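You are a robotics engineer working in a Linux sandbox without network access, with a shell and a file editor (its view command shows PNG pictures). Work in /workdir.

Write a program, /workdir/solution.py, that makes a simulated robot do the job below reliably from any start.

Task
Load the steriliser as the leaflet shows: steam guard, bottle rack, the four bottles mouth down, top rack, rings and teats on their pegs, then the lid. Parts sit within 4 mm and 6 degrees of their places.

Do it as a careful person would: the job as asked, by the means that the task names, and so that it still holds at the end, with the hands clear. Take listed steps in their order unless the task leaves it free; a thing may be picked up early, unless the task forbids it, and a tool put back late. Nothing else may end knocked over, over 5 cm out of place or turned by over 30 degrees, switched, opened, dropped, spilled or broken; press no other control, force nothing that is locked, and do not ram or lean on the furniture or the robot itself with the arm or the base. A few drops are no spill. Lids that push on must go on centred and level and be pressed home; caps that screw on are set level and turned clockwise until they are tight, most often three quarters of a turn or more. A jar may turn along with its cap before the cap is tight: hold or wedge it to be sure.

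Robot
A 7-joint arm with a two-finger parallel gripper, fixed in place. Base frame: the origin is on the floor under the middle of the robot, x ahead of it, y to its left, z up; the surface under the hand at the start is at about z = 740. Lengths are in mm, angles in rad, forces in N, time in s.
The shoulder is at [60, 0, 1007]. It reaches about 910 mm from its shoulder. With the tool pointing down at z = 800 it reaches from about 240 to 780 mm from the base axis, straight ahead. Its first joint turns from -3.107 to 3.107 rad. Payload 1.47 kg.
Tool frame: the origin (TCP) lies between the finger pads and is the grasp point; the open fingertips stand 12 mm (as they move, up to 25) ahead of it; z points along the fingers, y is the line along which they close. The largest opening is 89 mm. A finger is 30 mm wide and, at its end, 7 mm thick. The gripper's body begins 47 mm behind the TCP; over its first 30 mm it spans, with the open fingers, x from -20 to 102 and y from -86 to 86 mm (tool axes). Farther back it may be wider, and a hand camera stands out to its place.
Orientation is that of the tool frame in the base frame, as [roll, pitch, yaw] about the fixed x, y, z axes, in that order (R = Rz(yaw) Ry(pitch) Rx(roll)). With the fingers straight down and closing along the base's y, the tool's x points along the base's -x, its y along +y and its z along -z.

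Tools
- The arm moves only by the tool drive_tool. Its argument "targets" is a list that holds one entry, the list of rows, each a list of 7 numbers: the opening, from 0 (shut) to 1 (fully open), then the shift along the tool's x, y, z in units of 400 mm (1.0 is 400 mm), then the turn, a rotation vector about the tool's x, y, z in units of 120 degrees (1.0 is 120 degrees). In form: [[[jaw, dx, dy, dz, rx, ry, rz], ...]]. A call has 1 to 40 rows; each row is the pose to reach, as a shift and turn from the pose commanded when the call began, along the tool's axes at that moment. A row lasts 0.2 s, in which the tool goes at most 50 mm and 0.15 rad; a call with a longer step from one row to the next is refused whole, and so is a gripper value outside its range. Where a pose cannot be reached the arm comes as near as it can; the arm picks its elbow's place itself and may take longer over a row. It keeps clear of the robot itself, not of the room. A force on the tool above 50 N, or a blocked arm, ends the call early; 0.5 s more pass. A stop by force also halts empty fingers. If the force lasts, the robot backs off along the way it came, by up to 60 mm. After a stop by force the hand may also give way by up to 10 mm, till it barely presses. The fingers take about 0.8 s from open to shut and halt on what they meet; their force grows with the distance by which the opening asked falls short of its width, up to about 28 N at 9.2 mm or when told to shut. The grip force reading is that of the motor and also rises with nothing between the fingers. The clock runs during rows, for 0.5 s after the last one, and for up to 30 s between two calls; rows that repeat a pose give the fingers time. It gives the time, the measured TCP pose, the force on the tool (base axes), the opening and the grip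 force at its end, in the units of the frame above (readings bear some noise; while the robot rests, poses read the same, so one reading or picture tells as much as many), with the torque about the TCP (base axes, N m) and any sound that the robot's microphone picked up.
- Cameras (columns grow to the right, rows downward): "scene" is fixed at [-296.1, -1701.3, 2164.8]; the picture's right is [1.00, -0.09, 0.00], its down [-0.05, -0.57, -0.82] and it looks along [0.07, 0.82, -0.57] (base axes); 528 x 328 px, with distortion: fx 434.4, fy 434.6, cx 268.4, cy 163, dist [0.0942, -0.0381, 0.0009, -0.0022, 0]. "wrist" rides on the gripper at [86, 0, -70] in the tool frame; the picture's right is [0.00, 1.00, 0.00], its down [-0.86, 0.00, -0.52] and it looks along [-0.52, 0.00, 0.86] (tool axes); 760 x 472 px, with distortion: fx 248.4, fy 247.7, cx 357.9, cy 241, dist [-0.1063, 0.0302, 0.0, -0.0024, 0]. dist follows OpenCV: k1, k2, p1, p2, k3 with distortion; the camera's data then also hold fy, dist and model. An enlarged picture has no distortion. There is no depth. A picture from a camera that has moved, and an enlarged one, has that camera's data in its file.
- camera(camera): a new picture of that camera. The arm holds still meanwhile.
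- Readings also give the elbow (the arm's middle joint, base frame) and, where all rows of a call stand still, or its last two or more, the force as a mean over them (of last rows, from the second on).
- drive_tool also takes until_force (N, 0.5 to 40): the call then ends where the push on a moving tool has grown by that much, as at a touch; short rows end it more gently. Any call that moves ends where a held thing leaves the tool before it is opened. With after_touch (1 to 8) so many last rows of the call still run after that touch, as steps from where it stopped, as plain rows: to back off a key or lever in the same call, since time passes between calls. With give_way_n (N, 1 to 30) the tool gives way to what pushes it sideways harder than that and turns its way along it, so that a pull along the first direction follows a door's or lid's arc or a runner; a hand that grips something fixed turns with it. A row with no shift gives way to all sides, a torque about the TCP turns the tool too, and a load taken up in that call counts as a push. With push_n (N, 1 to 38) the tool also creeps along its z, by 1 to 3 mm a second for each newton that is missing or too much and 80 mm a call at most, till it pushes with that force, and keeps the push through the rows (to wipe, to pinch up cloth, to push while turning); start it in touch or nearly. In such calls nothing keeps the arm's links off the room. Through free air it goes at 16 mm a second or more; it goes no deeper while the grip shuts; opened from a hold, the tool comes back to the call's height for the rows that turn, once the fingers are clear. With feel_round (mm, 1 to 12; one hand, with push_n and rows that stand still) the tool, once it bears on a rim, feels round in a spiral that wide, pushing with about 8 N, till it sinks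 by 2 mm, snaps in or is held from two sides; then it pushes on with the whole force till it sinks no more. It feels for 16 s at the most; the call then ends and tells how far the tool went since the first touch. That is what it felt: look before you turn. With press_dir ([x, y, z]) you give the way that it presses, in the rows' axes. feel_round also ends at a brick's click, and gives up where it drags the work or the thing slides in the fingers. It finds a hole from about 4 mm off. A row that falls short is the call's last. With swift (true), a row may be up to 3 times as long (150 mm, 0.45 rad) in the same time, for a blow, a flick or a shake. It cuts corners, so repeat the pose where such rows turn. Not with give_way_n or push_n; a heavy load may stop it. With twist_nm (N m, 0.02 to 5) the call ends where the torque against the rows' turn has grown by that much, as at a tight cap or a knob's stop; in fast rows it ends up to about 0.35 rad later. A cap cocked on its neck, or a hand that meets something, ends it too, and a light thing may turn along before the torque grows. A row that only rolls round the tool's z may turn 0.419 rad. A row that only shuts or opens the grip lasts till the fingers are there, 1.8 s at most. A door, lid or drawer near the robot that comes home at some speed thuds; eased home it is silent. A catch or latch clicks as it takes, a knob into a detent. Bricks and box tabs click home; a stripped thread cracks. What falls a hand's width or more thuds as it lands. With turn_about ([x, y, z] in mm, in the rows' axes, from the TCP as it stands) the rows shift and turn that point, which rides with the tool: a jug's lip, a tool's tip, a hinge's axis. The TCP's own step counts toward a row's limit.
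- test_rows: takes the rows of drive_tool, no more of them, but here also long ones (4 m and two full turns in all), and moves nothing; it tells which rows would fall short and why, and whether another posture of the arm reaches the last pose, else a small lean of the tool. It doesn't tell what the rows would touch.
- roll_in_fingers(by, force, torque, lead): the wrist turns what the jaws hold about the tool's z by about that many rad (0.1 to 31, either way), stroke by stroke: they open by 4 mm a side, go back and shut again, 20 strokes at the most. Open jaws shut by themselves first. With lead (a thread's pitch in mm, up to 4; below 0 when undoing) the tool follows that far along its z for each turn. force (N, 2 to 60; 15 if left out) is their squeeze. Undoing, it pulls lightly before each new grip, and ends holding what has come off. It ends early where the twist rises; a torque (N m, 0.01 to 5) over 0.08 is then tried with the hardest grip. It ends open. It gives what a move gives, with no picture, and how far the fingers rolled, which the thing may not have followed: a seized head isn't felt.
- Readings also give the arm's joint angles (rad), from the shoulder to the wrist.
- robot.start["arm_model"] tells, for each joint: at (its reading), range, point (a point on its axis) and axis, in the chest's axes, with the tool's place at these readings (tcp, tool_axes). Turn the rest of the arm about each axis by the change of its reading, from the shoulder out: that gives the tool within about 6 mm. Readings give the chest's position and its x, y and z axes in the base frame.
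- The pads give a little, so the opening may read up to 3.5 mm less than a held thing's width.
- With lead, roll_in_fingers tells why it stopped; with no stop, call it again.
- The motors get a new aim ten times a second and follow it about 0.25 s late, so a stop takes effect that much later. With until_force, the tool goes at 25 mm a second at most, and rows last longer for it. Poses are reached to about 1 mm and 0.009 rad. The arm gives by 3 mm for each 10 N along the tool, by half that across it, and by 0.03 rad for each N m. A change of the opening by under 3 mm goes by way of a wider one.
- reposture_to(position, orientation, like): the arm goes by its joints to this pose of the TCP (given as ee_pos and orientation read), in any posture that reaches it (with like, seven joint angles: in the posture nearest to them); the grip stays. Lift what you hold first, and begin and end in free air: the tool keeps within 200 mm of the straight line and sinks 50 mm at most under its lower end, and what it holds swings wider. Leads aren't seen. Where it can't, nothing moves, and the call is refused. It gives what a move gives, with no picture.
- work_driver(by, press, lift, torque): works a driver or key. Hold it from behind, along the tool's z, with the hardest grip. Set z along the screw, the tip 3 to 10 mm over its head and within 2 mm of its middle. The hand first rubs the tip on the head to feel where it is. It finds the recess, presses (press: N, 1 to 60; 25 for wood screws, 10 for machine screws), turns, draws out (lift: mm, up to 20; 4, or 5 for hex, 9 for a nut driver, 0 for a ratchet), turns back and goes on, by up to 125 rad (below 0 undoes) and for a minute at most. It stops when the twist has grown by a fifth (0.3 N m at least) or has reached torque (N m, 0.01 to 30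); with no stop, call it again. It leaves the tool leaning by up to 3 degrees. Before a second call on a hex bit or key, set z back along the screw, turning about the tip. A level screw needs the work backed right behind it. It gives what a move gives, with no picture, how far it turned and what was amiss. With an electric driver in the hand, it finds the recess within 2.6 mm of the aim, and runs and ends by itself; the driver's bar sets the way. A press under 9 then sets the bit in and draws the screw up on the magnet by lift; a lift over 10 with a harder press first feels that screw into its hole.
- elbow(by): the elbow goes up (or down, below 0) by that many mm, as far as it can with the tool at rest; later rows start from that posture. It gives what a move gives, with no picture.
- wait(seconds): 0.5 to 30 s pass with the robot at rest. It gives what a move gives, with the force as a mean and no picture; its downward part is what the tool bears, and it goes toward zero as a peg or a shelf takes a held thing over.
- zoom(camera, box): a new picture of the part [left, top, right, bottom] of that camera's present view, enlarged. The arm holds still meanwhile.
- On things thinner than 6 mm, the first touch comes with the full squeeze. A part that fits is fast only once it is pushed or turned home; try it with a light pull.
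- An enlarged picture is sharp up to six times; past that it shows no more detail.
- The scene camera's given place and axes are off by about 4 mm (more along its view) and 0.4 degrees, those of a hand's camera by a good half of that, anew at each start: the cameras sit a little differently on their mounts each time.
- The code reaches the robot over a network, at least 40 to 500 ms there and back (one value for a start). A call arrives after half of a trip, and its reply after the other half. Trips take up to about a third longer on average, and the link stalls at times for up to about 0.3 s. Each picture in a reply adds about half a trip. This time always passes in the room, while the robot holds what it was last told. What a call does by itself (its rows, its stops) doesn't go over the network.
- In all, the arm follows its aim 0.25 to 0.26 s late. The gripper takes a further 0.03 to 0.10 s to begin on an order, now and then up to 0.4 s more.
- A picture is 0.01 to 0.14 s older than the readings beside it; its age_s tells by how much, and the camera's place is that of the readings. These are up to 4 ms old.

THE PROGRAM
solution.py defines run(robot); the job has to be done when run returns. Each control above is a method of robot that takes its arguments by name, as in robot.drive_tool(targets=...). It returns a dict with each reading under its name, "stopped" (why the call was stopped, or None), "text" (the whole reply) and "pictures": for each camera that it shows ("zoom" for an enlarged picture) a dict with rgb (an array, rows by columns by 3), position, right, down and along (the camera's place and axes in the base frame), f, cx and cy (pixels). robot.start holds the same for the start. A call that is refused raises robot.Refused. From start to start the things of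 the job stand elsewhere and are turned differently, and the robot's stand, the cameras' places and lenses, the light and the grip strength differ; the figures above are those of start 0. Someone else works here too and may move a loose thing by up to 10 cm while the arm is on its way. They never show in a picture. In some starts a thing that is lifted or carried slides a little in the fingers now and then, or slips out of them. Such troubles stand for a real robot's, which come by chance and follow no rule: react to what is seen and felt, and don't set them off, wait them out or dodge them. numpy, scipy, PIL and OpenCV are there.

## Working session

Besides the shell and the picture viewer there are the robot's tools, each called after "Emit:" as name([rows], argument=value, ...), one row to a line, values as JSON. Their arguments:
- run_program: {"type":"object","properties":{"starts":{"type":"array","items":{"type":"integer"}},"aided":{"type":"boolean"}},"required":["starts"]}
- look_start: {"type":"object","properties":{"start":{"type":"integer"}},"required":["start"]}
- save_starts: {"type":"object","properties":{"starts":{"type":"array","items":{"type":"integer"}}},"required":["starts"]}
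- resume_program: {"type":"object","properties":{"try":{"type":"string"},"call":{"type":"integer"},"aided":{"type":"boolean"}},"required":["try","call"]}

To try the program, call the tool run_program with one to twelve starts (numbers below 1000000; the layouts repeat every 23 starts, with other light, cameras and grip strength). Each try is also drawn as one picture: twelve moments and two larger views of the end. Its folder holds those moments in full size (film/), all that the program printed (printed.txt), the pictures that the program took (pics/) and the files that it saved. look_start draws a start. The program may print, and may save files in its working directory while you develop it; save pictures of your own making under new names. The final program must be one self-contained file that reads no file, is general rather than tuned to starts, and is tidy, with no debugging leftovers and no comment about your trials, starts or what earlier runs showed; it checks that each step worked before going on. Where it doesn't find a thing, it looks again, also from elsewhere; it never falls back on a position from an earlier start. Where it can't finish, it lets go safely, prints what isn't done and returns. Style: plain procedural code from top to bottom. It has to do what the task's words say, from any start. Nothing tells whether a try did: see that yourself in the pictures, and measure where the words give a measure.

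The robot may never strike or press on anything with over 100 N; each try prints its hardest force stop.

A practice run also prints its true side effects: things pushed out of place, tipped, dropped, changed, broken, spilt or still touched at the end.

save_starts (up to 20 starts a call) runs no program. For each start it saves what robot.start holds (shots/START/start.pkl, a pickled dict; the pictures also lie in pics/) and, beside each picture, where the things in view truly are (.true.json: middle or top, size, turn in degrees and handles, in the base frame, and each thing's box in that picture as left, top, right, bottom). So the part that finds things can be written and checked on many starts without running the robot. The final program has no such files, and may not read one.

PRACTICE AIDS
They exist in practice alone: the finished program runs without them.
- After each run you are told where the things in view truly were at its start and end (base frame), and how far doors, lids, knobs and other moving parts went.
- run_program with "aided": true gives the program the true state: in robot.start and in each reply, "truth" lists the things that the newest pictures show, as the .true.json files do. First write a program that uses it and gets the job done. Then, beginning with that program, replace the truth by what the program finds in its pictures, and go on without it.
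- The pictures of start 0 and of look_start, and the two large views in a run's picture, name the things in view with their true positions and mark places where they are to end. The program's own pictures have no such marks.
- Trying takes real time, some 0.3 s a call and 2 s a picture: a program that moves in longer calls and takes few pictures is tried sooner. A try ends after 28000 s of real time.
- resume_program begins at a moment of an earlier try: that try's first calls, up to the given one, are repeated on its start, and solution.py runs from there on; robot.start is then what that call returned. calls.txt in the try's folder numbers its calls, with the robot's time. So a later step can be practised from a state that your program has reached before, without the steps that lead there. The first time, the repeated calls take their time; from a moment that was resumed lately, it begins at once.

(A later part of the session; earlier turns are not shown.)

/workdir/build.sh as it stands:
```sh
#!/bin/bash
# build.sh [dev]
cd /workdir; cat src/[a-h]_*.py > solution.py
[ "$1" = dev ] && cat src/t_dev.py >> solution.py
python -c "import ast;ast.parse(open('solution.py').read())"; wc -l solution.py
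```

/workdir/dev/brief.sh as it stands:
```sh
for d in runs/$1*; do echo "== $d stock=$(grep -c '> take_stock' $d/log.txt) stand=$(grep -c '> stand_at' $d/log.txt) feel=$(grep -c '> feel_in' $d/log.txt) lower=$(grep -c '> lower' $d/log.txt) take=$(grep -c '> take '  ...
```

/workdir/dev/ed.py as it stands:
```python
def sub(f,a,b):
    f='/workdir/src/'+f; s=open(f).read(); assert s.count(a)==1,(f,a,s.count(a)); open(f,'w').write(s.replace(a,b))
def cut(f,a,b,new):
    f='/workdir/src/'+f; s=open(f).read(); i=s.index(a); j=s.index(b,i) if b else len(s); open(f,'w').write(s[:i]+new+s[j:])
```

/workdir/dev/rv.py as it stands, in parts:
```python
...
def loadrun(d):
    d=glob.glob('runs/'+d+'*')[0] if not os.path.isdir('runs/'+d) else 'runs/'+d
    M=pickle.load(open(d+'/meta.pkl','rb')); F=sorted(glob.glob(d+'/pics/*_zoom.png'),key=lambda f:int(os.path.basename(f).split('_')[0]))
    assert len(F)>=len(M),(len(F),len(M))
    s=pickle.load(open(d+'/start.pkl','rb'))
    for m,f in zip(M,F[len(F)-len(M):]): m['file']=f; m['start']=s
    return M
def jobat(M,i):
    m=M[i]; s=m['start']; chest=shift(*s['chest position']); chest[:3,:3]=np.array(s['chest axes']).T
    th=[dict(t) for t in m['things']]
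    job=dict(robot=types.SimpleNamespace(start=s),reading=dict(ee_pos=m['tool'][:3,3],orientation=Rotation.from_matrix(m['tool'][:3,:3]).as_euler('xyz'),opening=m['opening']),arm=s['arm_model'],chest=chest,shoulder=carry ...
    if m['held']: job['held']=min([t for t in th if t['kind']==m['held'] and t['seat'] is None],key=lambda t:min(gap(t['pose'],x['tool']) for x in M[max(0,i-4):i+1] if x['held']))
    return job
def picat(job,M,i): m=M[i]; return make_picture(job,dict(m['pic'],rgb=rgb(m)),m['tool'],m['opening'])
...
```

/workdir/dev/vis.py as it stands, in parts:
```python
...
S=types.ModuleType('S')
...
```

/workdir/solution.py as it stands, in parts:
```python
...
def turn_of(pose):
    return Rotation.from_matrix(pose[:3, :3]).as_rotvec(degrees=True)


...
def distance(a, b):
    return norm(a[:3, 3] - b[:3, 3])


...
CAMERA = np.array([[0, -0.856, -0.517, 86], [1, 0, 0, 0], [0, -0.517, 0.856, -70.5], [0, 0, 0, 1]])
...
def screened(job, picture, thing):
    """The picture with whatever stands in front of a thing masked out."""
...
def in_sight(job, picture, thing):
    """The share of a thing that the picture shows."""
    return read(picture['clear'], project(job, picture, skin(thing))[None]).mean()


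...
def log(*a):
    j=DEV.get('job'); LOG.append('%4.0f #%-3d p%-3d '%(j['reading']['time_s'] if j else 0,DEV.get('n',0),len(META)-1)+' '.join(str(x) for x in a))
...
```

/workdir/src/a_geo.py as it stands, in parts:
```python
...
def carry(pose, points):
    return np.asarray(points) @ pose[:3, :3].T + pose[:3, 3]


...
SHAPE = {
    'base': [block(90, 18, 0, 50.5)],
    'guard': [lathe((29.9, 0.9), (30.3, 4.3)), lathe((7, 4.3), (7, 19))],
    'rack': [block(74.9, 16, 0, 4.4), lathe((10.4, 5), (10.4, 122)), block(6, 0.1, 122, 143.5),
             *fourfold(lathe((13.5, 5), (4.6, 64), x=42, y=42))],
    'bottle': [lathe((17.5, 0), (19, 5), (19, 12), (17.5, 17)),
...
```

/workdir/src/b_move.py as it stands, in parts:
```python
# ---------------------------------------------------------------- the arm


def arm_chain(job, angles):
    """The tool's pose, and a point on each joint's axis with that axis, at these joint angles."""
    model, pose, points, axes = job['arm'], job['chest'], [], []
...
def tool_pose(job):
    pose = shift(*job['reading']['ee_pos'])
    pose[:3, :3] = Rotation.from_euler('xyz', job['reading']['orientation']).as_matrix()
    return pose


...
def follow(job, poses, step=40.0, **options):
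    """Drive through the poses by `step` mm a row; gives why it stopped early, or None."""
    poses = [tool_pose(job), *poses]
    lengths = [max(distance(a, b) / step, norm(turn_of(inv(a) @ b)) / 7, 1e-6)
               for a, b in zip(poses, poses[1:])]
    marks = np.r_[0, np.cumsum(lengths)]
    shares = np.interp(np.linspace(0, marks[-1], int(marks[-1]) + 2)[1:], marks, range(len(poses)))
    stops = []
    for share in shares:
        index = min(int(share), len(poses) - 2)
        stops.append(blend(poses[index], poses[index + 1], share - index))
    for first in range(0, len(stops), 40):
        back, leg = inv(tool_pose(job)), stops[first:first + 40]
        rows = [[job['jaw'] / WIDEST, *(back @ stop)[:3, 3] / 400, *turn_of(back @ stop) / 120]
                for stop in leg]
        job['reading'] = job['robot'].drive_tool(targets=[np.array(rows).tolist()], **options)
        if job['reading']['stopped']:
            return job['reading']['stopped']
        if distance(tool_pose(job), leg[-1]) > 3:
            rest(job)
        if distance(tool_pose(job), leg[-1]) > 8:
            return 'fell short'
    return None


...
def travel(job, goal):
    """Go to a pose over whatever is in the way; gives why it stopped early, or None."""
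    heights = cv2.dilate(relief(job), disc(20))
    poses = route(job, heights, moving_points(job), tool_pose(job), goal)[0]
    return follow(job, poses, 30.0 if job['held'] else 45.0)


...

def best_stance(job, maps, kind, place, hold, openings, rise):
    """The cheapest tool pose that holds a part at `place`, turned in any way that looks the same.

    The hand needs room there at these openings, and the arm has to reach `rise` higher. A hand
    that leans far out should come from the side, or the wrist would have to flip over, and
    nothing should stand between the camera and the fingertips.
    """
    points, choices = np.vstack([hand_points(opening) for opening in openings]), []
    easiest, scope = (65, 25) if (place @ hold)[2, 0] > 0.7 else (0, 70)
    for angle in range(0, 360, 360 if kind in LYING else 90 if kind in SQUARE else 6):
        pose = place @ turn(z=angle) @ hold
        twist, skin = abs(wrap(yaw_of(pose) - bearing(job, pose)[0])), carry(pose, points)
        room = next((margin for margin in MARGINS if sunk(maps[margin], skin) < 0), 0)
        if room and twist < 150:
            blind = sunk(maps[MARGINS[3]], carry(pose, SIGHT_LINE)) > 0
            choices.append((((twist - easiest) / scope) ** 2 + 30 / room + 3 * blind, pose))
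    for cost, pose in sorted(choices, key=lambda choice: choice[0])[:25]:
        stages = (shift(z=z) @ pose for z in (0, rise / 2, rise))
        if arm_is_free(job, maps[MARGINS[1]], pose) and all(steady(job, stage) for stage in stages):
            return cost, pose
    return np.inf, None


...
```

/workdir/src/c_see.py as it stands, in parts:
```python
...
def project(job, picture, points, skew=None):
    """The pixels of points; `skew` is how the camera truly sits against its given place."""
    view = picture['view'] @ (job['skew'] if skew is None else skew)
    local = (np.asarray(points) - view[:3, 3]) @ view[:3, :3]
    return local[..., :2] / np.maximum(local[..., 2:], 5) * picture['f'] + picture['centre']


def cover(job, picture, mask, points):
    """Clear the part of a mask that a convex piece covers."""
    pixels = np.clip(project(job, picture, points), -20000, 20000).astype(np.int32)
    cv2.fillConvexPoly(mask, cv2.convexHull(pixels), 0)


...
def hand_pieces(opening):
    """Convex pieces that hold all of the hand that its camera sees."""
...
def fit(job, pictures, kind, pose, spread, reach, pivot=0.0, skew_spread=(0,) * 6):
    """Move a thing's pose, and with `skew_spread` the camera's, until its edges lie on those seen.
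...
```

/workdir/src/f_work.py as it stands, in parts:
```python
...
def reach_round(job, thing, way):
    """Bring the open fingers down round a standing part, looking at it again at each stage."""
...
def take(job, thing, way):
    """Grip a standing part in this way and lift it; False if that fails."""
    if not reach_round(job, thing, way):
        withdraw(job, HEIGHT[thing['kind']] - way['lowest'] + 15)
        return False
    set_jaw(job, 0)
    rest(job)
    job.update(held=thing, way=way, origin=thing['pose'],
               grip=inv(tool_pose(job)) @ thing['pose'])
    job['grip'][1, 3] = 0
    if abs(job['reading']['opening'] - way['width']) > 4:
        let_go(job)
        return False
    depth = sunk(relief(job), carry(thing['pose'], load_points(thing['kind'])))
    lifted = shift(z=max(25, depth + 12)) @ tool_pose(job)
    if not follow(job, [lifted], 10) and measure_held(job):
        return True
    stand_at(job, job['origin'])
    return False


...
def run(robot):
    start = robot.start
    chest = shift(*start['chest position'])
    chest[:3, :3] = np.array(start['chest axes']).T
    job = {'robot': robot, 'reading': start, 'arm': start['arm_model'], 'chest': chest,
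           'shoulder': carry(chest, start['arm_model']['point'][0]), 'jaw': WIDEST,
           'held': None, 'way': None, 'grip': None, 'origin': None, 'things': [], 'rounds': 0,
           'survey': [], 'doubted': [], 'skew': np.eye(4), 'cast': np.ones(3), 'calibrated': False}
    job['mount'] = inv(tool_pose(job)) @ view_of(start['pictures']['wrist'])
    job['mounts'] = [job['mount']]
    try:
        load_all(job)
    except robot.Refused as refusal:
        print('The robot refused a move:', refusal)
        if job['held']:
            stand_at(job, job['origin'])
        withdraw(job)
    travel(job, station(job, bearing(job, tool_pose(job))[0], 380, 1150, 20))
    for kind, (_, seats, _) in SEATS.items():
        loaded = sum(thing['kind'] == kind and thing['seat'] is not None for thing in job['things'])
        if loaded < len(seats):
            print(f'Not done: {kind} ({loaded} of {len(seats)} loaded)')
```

```bash
cd /workdir; bash dev/brief.sh 049
```

```text
== runs/049_start177 stock=1 stand=1 feel=0 lower=17 take=17
== runs/049_start178 stock=1 stand=0 feel=0 lower=16 take=16
== runs/049_start179 stock=2 stand=0 feel=0 lower=16 take=17
 412 #345 p64    fit ring still_there q0.00 d [0. 0. 0.] [0. 0. 0.] true[ 17.1 -62.2  -0.4] tilt 0
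 414 #347 p64  < take False F [-0.2, 0.1, 0.4] op 72.1
== runs/049_start181 stock=1 stand=0 feel=0 lower=16 take=16
== runs/049_start182 stock=1 stand=0 feel=0 lower=16 take=16
== runs/049_start183 stock=1 stand=0 feel=0 lower=16 take=16
== runs/049_start184 stock=1 stand=0 feel=0 lower=16 take=16
== runs/049_start186 stock=1 stand=0 feel=0 lower=16 take=16
== runs/049_start187 stock=1 stand=0 feel=0 lower=16 take=16
== runs/049_start189 stock=1 stand=0 feel=0 lower=16 take=16
== runs/049_start190 stock=4 stand=0 feel=0 lower=16 take=19
 515 #377 p72    fit ring still_there q0.00 d [0. 0. 0.] [0. 0. 0.] true[-0.4  0.4 -0.9] tilt 0
 517 #378 p72  < take False F [0.3, 0.4, 0.0] op 72.5
 581 #421 p83  > look_closely ring[673.6  -5.4 740. ]
 588 #423 p83  SHORT [636.7  -6.3 866.8] time_s: 587.7 | ee_pos: [639.2, -0.2, 861.9] | orientation: [-3.142, -0.534, 0.021] | wrist_force: [0.0, -0.4
 669 #482 p94    fit ring still_there q0.00 d [0. 0. 0.] [0. 0. 0.] true[-0.5  0.4 -0.8] tilt 0
 671 #483 p94  < take False F [-0.7, 0.2, -0.5] op 72.3
 759 #542 p108   fit ring still_there q0.00 d [0. 0. 0.] [0. 0. 0.] true[-0.5  0.5 -0.7] tilt 0
 761 #543 p108 < take False F [-0.4, -0.3, -0.5] op 72.1
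== runs/049_start191 stock=1 stand=0 feel=0 lower=16 take=16
```

```bash
cd /workdir; export OMP_NUM_THREADS=1; grep -E 'p(7[0-2]|8[3-9]|9[0-4]|10[5-8]|11[89]|12[0-3]) ' runs/049_start190/log.txt | grep -vE 'measure_standing|check_seat' | cut -c1-140 | head -50; grep SHORT runs/049_start190/log.txt | cut -c1-1400; python dev/rv.py 049_start190:71,72,94,108,121,122:ring
```

```text
 503 #366 p70    fit ring still_there q0.90 d [ 0.6 -0.6  0.2] [0. 0. 0.] true[-0.5  0.3 -0.7] tilt 0
 506 #369 p71    fit ring still_there q0.89 d [-0.2 -0.1  0.2] [0. 0. 0.] true[-0.4  0.4 -0.9] tilt 0
 515 #377 p72    fit ring still_there q0.00 d [0. 0. 0.] [0. 0. 0.] true[-0.4  0.4 -0.9] tilt 0
 515 #377 p72    fit ring still_there q0.00 d [0. 0. 0.] [0. 0. 0.] true[-0.4  0.4 -0.9] tilt 0
 517 #378 p72  < take False F [0.3, 0.4, 0.0] op 72.5
 517 #378 p72  > take_stock 
 581 #421 p83  < look_closely None F [-0.6, 0.6, 0.4] op 88.4
 581 #421 p83  > look_closely ring[673.6  -5.4 740. ]
 588 #423 p83  SHORT [636.7  -6.3 866.8] time_s: 587.7 | ee_pos: [639.2, -0.2, 861.9] | orientation: [-3.142, -0.534, 0.021] | wrist_force: 
 589 #425 p84  < look_closely None F [0.2, -0.1, -0.3] op 88.4
 589 #425 p84  > take ring[658.3 163.1 744. ]
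 599 #429 p85    fit ring still_there q0.97 d [ 0.5 -0.1 -0.9] [0. 0. 0.] true[-0.8 -0.   0.4] tilt 0
 602 #432 p86    fit ring still_there q0.94 d [-0.1 -0.   0.1] [0. 0. 0.] true[-0.7  0.   0.2] tilt 0
 611 #440 p87    fit ring still_there q0.94 d [-0.1  0.3  0.1] [0. 0. 0.] true[-0.6 -0.2  0.1] tilt 0
 620 #448 p88    fit ring measure_held q1.00 d [0.2 0.4 0.3] [0.4 0.2 0. ] true[-0.3  0.3 -0.4] tilt 0
 620 #448 p88  < take True F [0.4, 0.0, -0.2] op 47.8
 620 #448 p88  > put ring[658.2 162.2 767.9]
 626 #451 p89    fit top rack find_stack q0.91 d [-0.9 -0.6  0. ] [0. 0. 0.] true[0.2 0.3 0.1] tilt 0
 626 #451 p89    fit top rack find_stack q0.91 d [-0.9 -0.6  0. ] [0. 0. 0.] true[0.2 0.3 0.1] tilt 0
 629 #454 p90    fit ring measure_held q0.99 d [ 0.  -0.1 -0.9] [ 0.1 -0.4  0. ] true[-0.1  0.3  1. ] tilt 0
 635 #460 p90  > lower 
 639 #462 p90  < lower -0.1293079514962301 F [0.9, -0.4, -0.2] op 47.8
 639 #462 p90  < put True F [0.9, -0.4, -0.2] op 47.8
 639 #462 p90  > let_go 
 642 #464 p90  < let_go None F [0.5, 0.6, 0.2] op 58.2
 646 #467 p91  > straighten_arm 
 652 #469 p91  < straighten_arm None F [0.1, -0.4, 0.0] op 88.6
 652 #469 p91  > take ring[541.1 337.7 744. ]
 659 #473 p92    fit ring still_there q0.88 d [ 0.4 -0.   0.2] [0. 0. 0.] true[-0.5  0.4 -0.7] tilt 0
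 662 #476 p93    fit ring still_there q0.89 d [-0.   0.   0.1] [0. 0. 0.] true[-0.5  0.4 -0.8] tilt 0
 669 #482 p94    fit ring still_there q0.00 d [0. 0. 0.] [0. 0. 0.] true[-0.5  0.4 -0.8] tilt 0
 669 #482 p94    fit ring still_there q0.00 d [0. 0. 0.] [0. 0. 0.] true[-0.5  0.4 -0.8] tilt 0
 671 #483 p94  < take False F [-0.7, 0.2, -0.5] op 72.3
 671 #483 p94  > take_stock 
 734 #526 p105 < look_closely None F [0.3, 0.8, -0.6] op 88.8
 734 #526 p105 > take ring[541.  337.7 744. ]
 746 #530 p106   fit ring still_there q0.88 d [ 0.5 -0.1  0.2] [0. 0. 0.] true[-0.5  0.4 -0.7] tilt 0
 750 #534 p107   fit ring still_there q0.88 d [-0.  -0.1  0. ] [0. 0. 0.] true[-0.5  0.5 -0.7] tilt 0
 759 #542 p108   fit ring still_there q0.00 d [0. 0. 0.] [0. 0. 0.] true[-0.5  0.5 -0.7] tilt 0
 759 #542 p108   fit ring still_there q0.00 d [0. 0. 0.] [0. 0. 0.] true[-0.5  0.5 -0.7] tilt 0
 761 #543 p108 < take False F [-0.4, -0.3, -0.5] op 72.1
 761 #543 p108 > take_stock 
 761 #543 p108 > straighten_arm 
 766 #545 p108 < straighten_arm None F [-0.4, 0.3, 0.1] op 88.8
 816 #582 p118 < look_closely None F [0.1, 0.7, -0.2] op 88.8
 816 #582 p118 > look_closely ring[673.   -5.1 740. ]
 824 #586 p119 < look_closely None F [-0.3, 1.2, -0.7] op 88.8
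 824 #586 p119 > take ring[541.2 337.7 744. ]
 833 #589 p120   fit ring still_there q0.87 d [ 0.2 -0.1  0. ] [0. 0. 0.] true[-0.4  0.4 -0.5] tilt 0
 836 #592 p121   fit ring still_there q0.89 d [0.1 0.1 0.1] [0. 0. 0.] true[-0.5  0.3 -0.6] tilt 0
 588 #423 p83  SHORT [636.7  -6.3 866.8] time_s: 587.7 | ee_pos: [639.2, -0.2, 861.9] | orientation: [-3.142, -0.534, 0.021] | wrist_force: [0.0, -0.4, -0.2] | mean force: [0.05, -0.04, -0.12] | moment: [-0.01, 0.01, -0.03] | opening: 88.4 | gripper_force: 0.0 | joint angles: [0.154, 0.283, -0.12, 2.255, 0.293, 0.075, -0.262] | elbow: [190.8, 13.4, 1275.5] | chest position: [0.1, 0.1, 1007.0] | chest axes: [[1.0, 0.0, 0.0], [0.0, 1.0, 0.0], [0.0, 0.0, 1.0]] PREV time_s: 586.4 | ee_pos: [639.2, -0.1, 861.9] | orientation: [3.141, -0.534, 0.022] | wrist_force: [-0.2, 0.2, -1.1] | moment: [0.03, -0.02, -0.04] | opening: 88.4 | gripper_force: 0.1 | joint angles: [0.154, 0.281, -0.122, 2.255, 0.291, 0.075, -0.262] | elbow: [190.8, 13.4, 1275.5] | joints allow a turn about the tool's z of: [4.014, -3.84] | chest position: [0.1, 0.1, 1007.0] | chest axes: [[1.0, 0.0, 0.0], [0.0, 1.0, 0.0], [0.0, 0.0, 1.0]]
```

View /workdir/view/a.png

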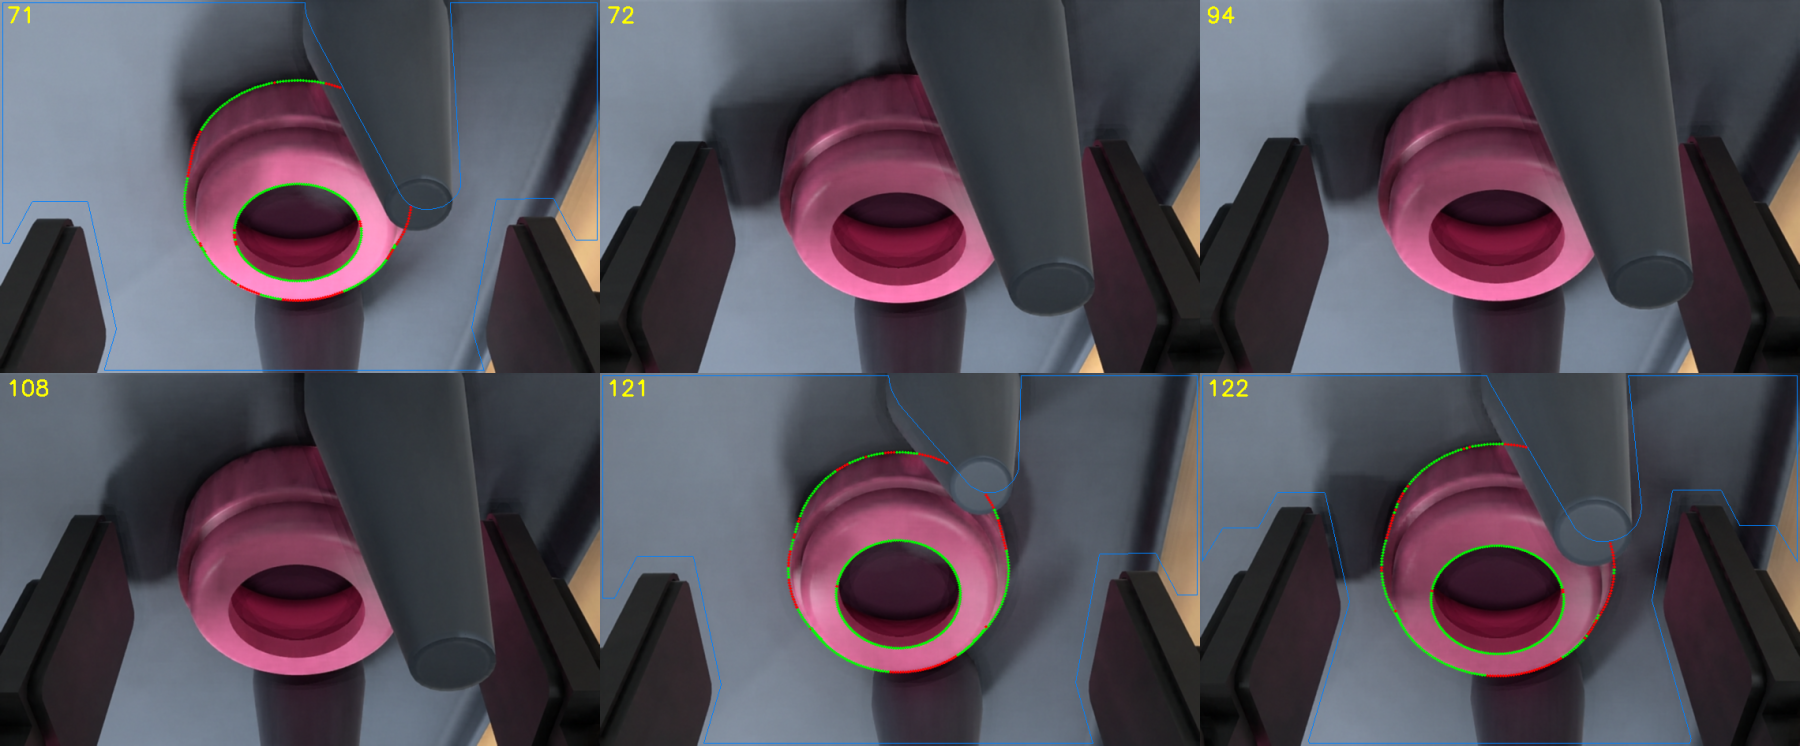

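```bash
cd /workdir; export OMP_NUM_THREADS=1; cat > /tmp/m.py <<'E'
import sys; sys.path.insert(0,'dev')
from rv import *
M=loadrun('049_start190'); job=jobat(M,72); pic=picat(job,M,72)
for o in job['things']:
    for k,p in enumerate(SHAPE[o['kind']]):
        m=np.ones_like(pic['clear']); P=carry(o['pose'],p); cover(job,pic,m,P); d=carry(inv(pic['view']),P)[:,2]
        if m.mean()<0.5: print(o['kind'],k,round(m.mean(),2),d.min().round(),d.max().round())
E
python /tmp/m.py; grep -h -B1 SHORT runs/0{2[6-9],3,4}*/log.txt | cut -c1-150 | tail -30
```

```text
draining tray 0 0.06 61.0 253.0
top rack 0 0.0 -164.0 -78.0
--
 420 #225 p52  > stand_at 
 425 #227 p52  SHORT [554.3 228.3 882.4] time_s: 425.3 | ee_pos: [551.2, 222.9, 867.3] | orientation: [3.124, 0.017, 0.419] | wrist_force: [0.7, -0.1,
--
 570 #281 p66  TEXT drive_tool -260.9, 1130.3] out of reach, approached as far as the arm can: row 3 (row 3: the arm is stretched; short by 20.0 mm an
 573 #282 p66  SHORT [ -58.8 -574.4 1130. ] time_s: 573.1 | ee_pos: [-61.4, -572.2, 1033.2] | orientation: [3.142, 0.349, -2.358] | wrist_force: [0.0,
--
 596 #297 p70  TEXT drive_tool  out of reach, approached as far as the arm can: row 4 (row 4: the arm would meet the robot's body; short by 10.0 mm an
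 600 #298 p70  SHORT [  19.7  327.7 1150. ] time_s: 599.6 | ee_pos: [64.5, 329.6, 1150.9] | orientation: [3.139, -0.578, 1.566] | wrist_force: [0.4, 0
--
 680 #341 p79  > put bottle[597.8 199.3 769. ]
 688 #343 p79  SHORT [444.3 411.6 993.1] time_s: 687.6 | ee_pos: [446.3, 413.7, 1010.0] | orientation: [3.131, -0.028, 1.068] | wrist_force: [-1.6, -0
--
 688 #343 p79  > stand_at 
 693 #345 p79  SHORT [596.4 199.2 874.1] time_s: 693.0 | ee_pos: [592.0, 195.3, 858.0] | orientation: [3.127, 0.014, 0.319] | wrist_force: [0.2, 0.2, 
--
 823 #407 p95  > put bottle[597.  198.1 769.4]
 830 #409 p95  SHORT [444.5 411.9 992.9] time_s: 829.9 | ee_pos: [445.9, 414.3, 1011.1] | orientation: [3.133, -0.028, 1.068] | wrist_force: [-0.2, -1
--
 830 #409 p95  > stand_at 
 835 #411 p95  SHORT [596.2 200.6 873.9] time_s: 835.3 | ee_pos: [594.0, 198.2, 857.7] | orientation: [3.131, 0.016, 0.319] | wrist_force: [0.6, 0.0, 
--
 968 #476 p111 > put bottle[596.7 200.3 768.3]
 975 #478 p111 SHORT [444.4 411.7 993.7] time_s: 975.0 | ee_pos: [448.1, 414.4, 1011.7] | orientation: [3.131, -0.028, 1.072] | wrist_force: [-0.2, 0.
--
 975 #478 p111 > stand_at 
 980 #480 p111 SHORT [597.2 199.4 874.7] time_s: 980.4 | ee_pos: [591.8, 191.4, 858.0] | orientation: [3.121, 0.021, 0.304] | wrist_force: [-0.2, 1.1,
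--
 581 #421 p83  > look_closely ring[673.6  -5.4 740. ]
 588 #423 p83  SHORT [636.7  -6.3 866.8] time_s: 587.7 | ee_pos: [639.2, -0.2, 861.9] | orientation: [-3.142, -0.534, 0.021] | wrist_force: [0.0, -0.4
```

```bash
cd /workdir/dev; export OMP_NUM_THREADS=1; python - <<'E'
from ed import *
sub('c_see.py','''    """Clear the part of a mask that a convex piece covers."""
    pixels = np.clip(project(job, picture, points), -20000, 20000).astype(np.int32)
    cv2.fillConvexPoly(mask, cv2.convexHull(pixels), 0)
''','''    """Clear the part of a mask that a convex piece covers, as far as it is ahead of the camera."""
    ahead = points[carry(inv(picture['view']), points)[:, 2] > 5]
    if len(ahead):
        pixels = np.clip(project(job, picture, ahead), -20000, 20000).astype(np.int32)
        cv2.fillConvexPoly(mask, cv2.convexHull(pixels), 0)
''')
sub('b_move.py','''    return follow(job, poses, 30.0 if job['held'] else 45.0)
''','''    stopped = follow(job, poses, 30.0 if job['held'] else 45.0)
    if stopped == FELL_SHORT and distance(tool_pose(job), goal) < 20:
        return follow(job, [goal], 10)
    return stopped
''')
sub('b_move.py',"            return 'fell short'\n","            return FELL_SHORT\n")
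sub('b_move.py','''---- the arm

''','''---- the arm

FELL_SHORT = 'fell short'

''')
sub('b_move.py','''            choices.append((((twist - easiest) / scope) ** 2 + 30 / room + 3 * blind, pose))
''','''            cost = ((twist - easiest) / scope) ** 2 + 30 / room
            choices.append((cost + 3 * blind + 4 * failures_at(job, pose), pose))
''')
sub('b_move.py','''def best_stance(''','''def failures_at(job, pose):
    """How often the hand has come for a part in much this pose and had to go back without it."""
    return sum(distance(pose, failed) < 15 and norm(turn_of(inv(failed) @ pose)) < 25
               for failed in job['failed'])


def best_stance(''')
sub('f_work.py','''    if not reach_round(job, thing, way):
''','''    if not reach_round(job, thing, way):
        job['failed'].append(way['pose'])
''')
sub('f_work.py','''           'survey': [], 'doubted': [], 'skew': np.eye(4), 'cast': np.ones(3), 'calibrated': False}
''','''           'survey': [], 'doubted': [], 'failed': [],
           'skew': np.eye(4), 'cast': np.ones(3), 'calibrated': False}
''')
E
cd /workdir; sed -i "s/doubted=\[\],/doubted=[],failed=[],/" dev/rv.py
cat > /tmp/m.py <<'E'
import sys; sys.path.insert(0,'dev')
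from rv import *
new=S.cover
def old(job, picture, mask, points):
    pixels = np.clip(project(job, picture, points), -20000, 20000).astype(np.int32)
    cv2.fillConvexPoly(mask, cv2.convexHull(pixels), 0)
print(min(carry(inv(CAMERA),p)[:,2].min() for o in (0,40,88.8) for p in hand_pieces(o)))
for d in ('049_start190','049_start187','049_start191','049_start179'):
    M=loadrun(d)
    for i,m in enumerate(M):
        if m['tag'] not in('still_there','check_seat','find_stack','calibrate'): continue
        job=jobat(M,i); pic=picat(job,M,i)
        import re
        l=[x for x in open('runs/'+d+'/log.txt') if ' p%d '%i in x and ' fit ' in x]
        if not l: continue
        kind=re.search(r'fit (.+?) \S+ q',l[0])[1]
        t=min([t for t in job['things'] if t['kind']==kind],key=lambda t:np.linalg.norm(project(job,pic,t['pose'][:3,3])-[380,236]))
        S.cover=old; a=in_sight(job,screened(job,pic,t),t); S.cover=new; b=in_sight(job,screened(job,pic,t),t)
        if abs(a-b)>0.01: print(d,i,m['tag'],kind,'%.2f %.2f'%(a,b),'q %.2f'%fit(job,[screened(job,pic,t)],kind,t['pose'],(4,4,1,0,0,0),4)[1])
E
python /tmp/m.py; ./build.sh; awk 'length>100' solution.py
```

```text
20.963475913102172
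049_start190 72 still_there ring 0.00 0.85 q 0.83
049_start190 94 still_there ring 0.00 0.89 q 0.85
049_start190 108 still_there ring 0.00 0.87 q 0.84
1512 solution.py
```

```bash
cd /workdir; cp solution.py solution_050.py; ./build.sh dev
```

```text
1571 solution.py
```

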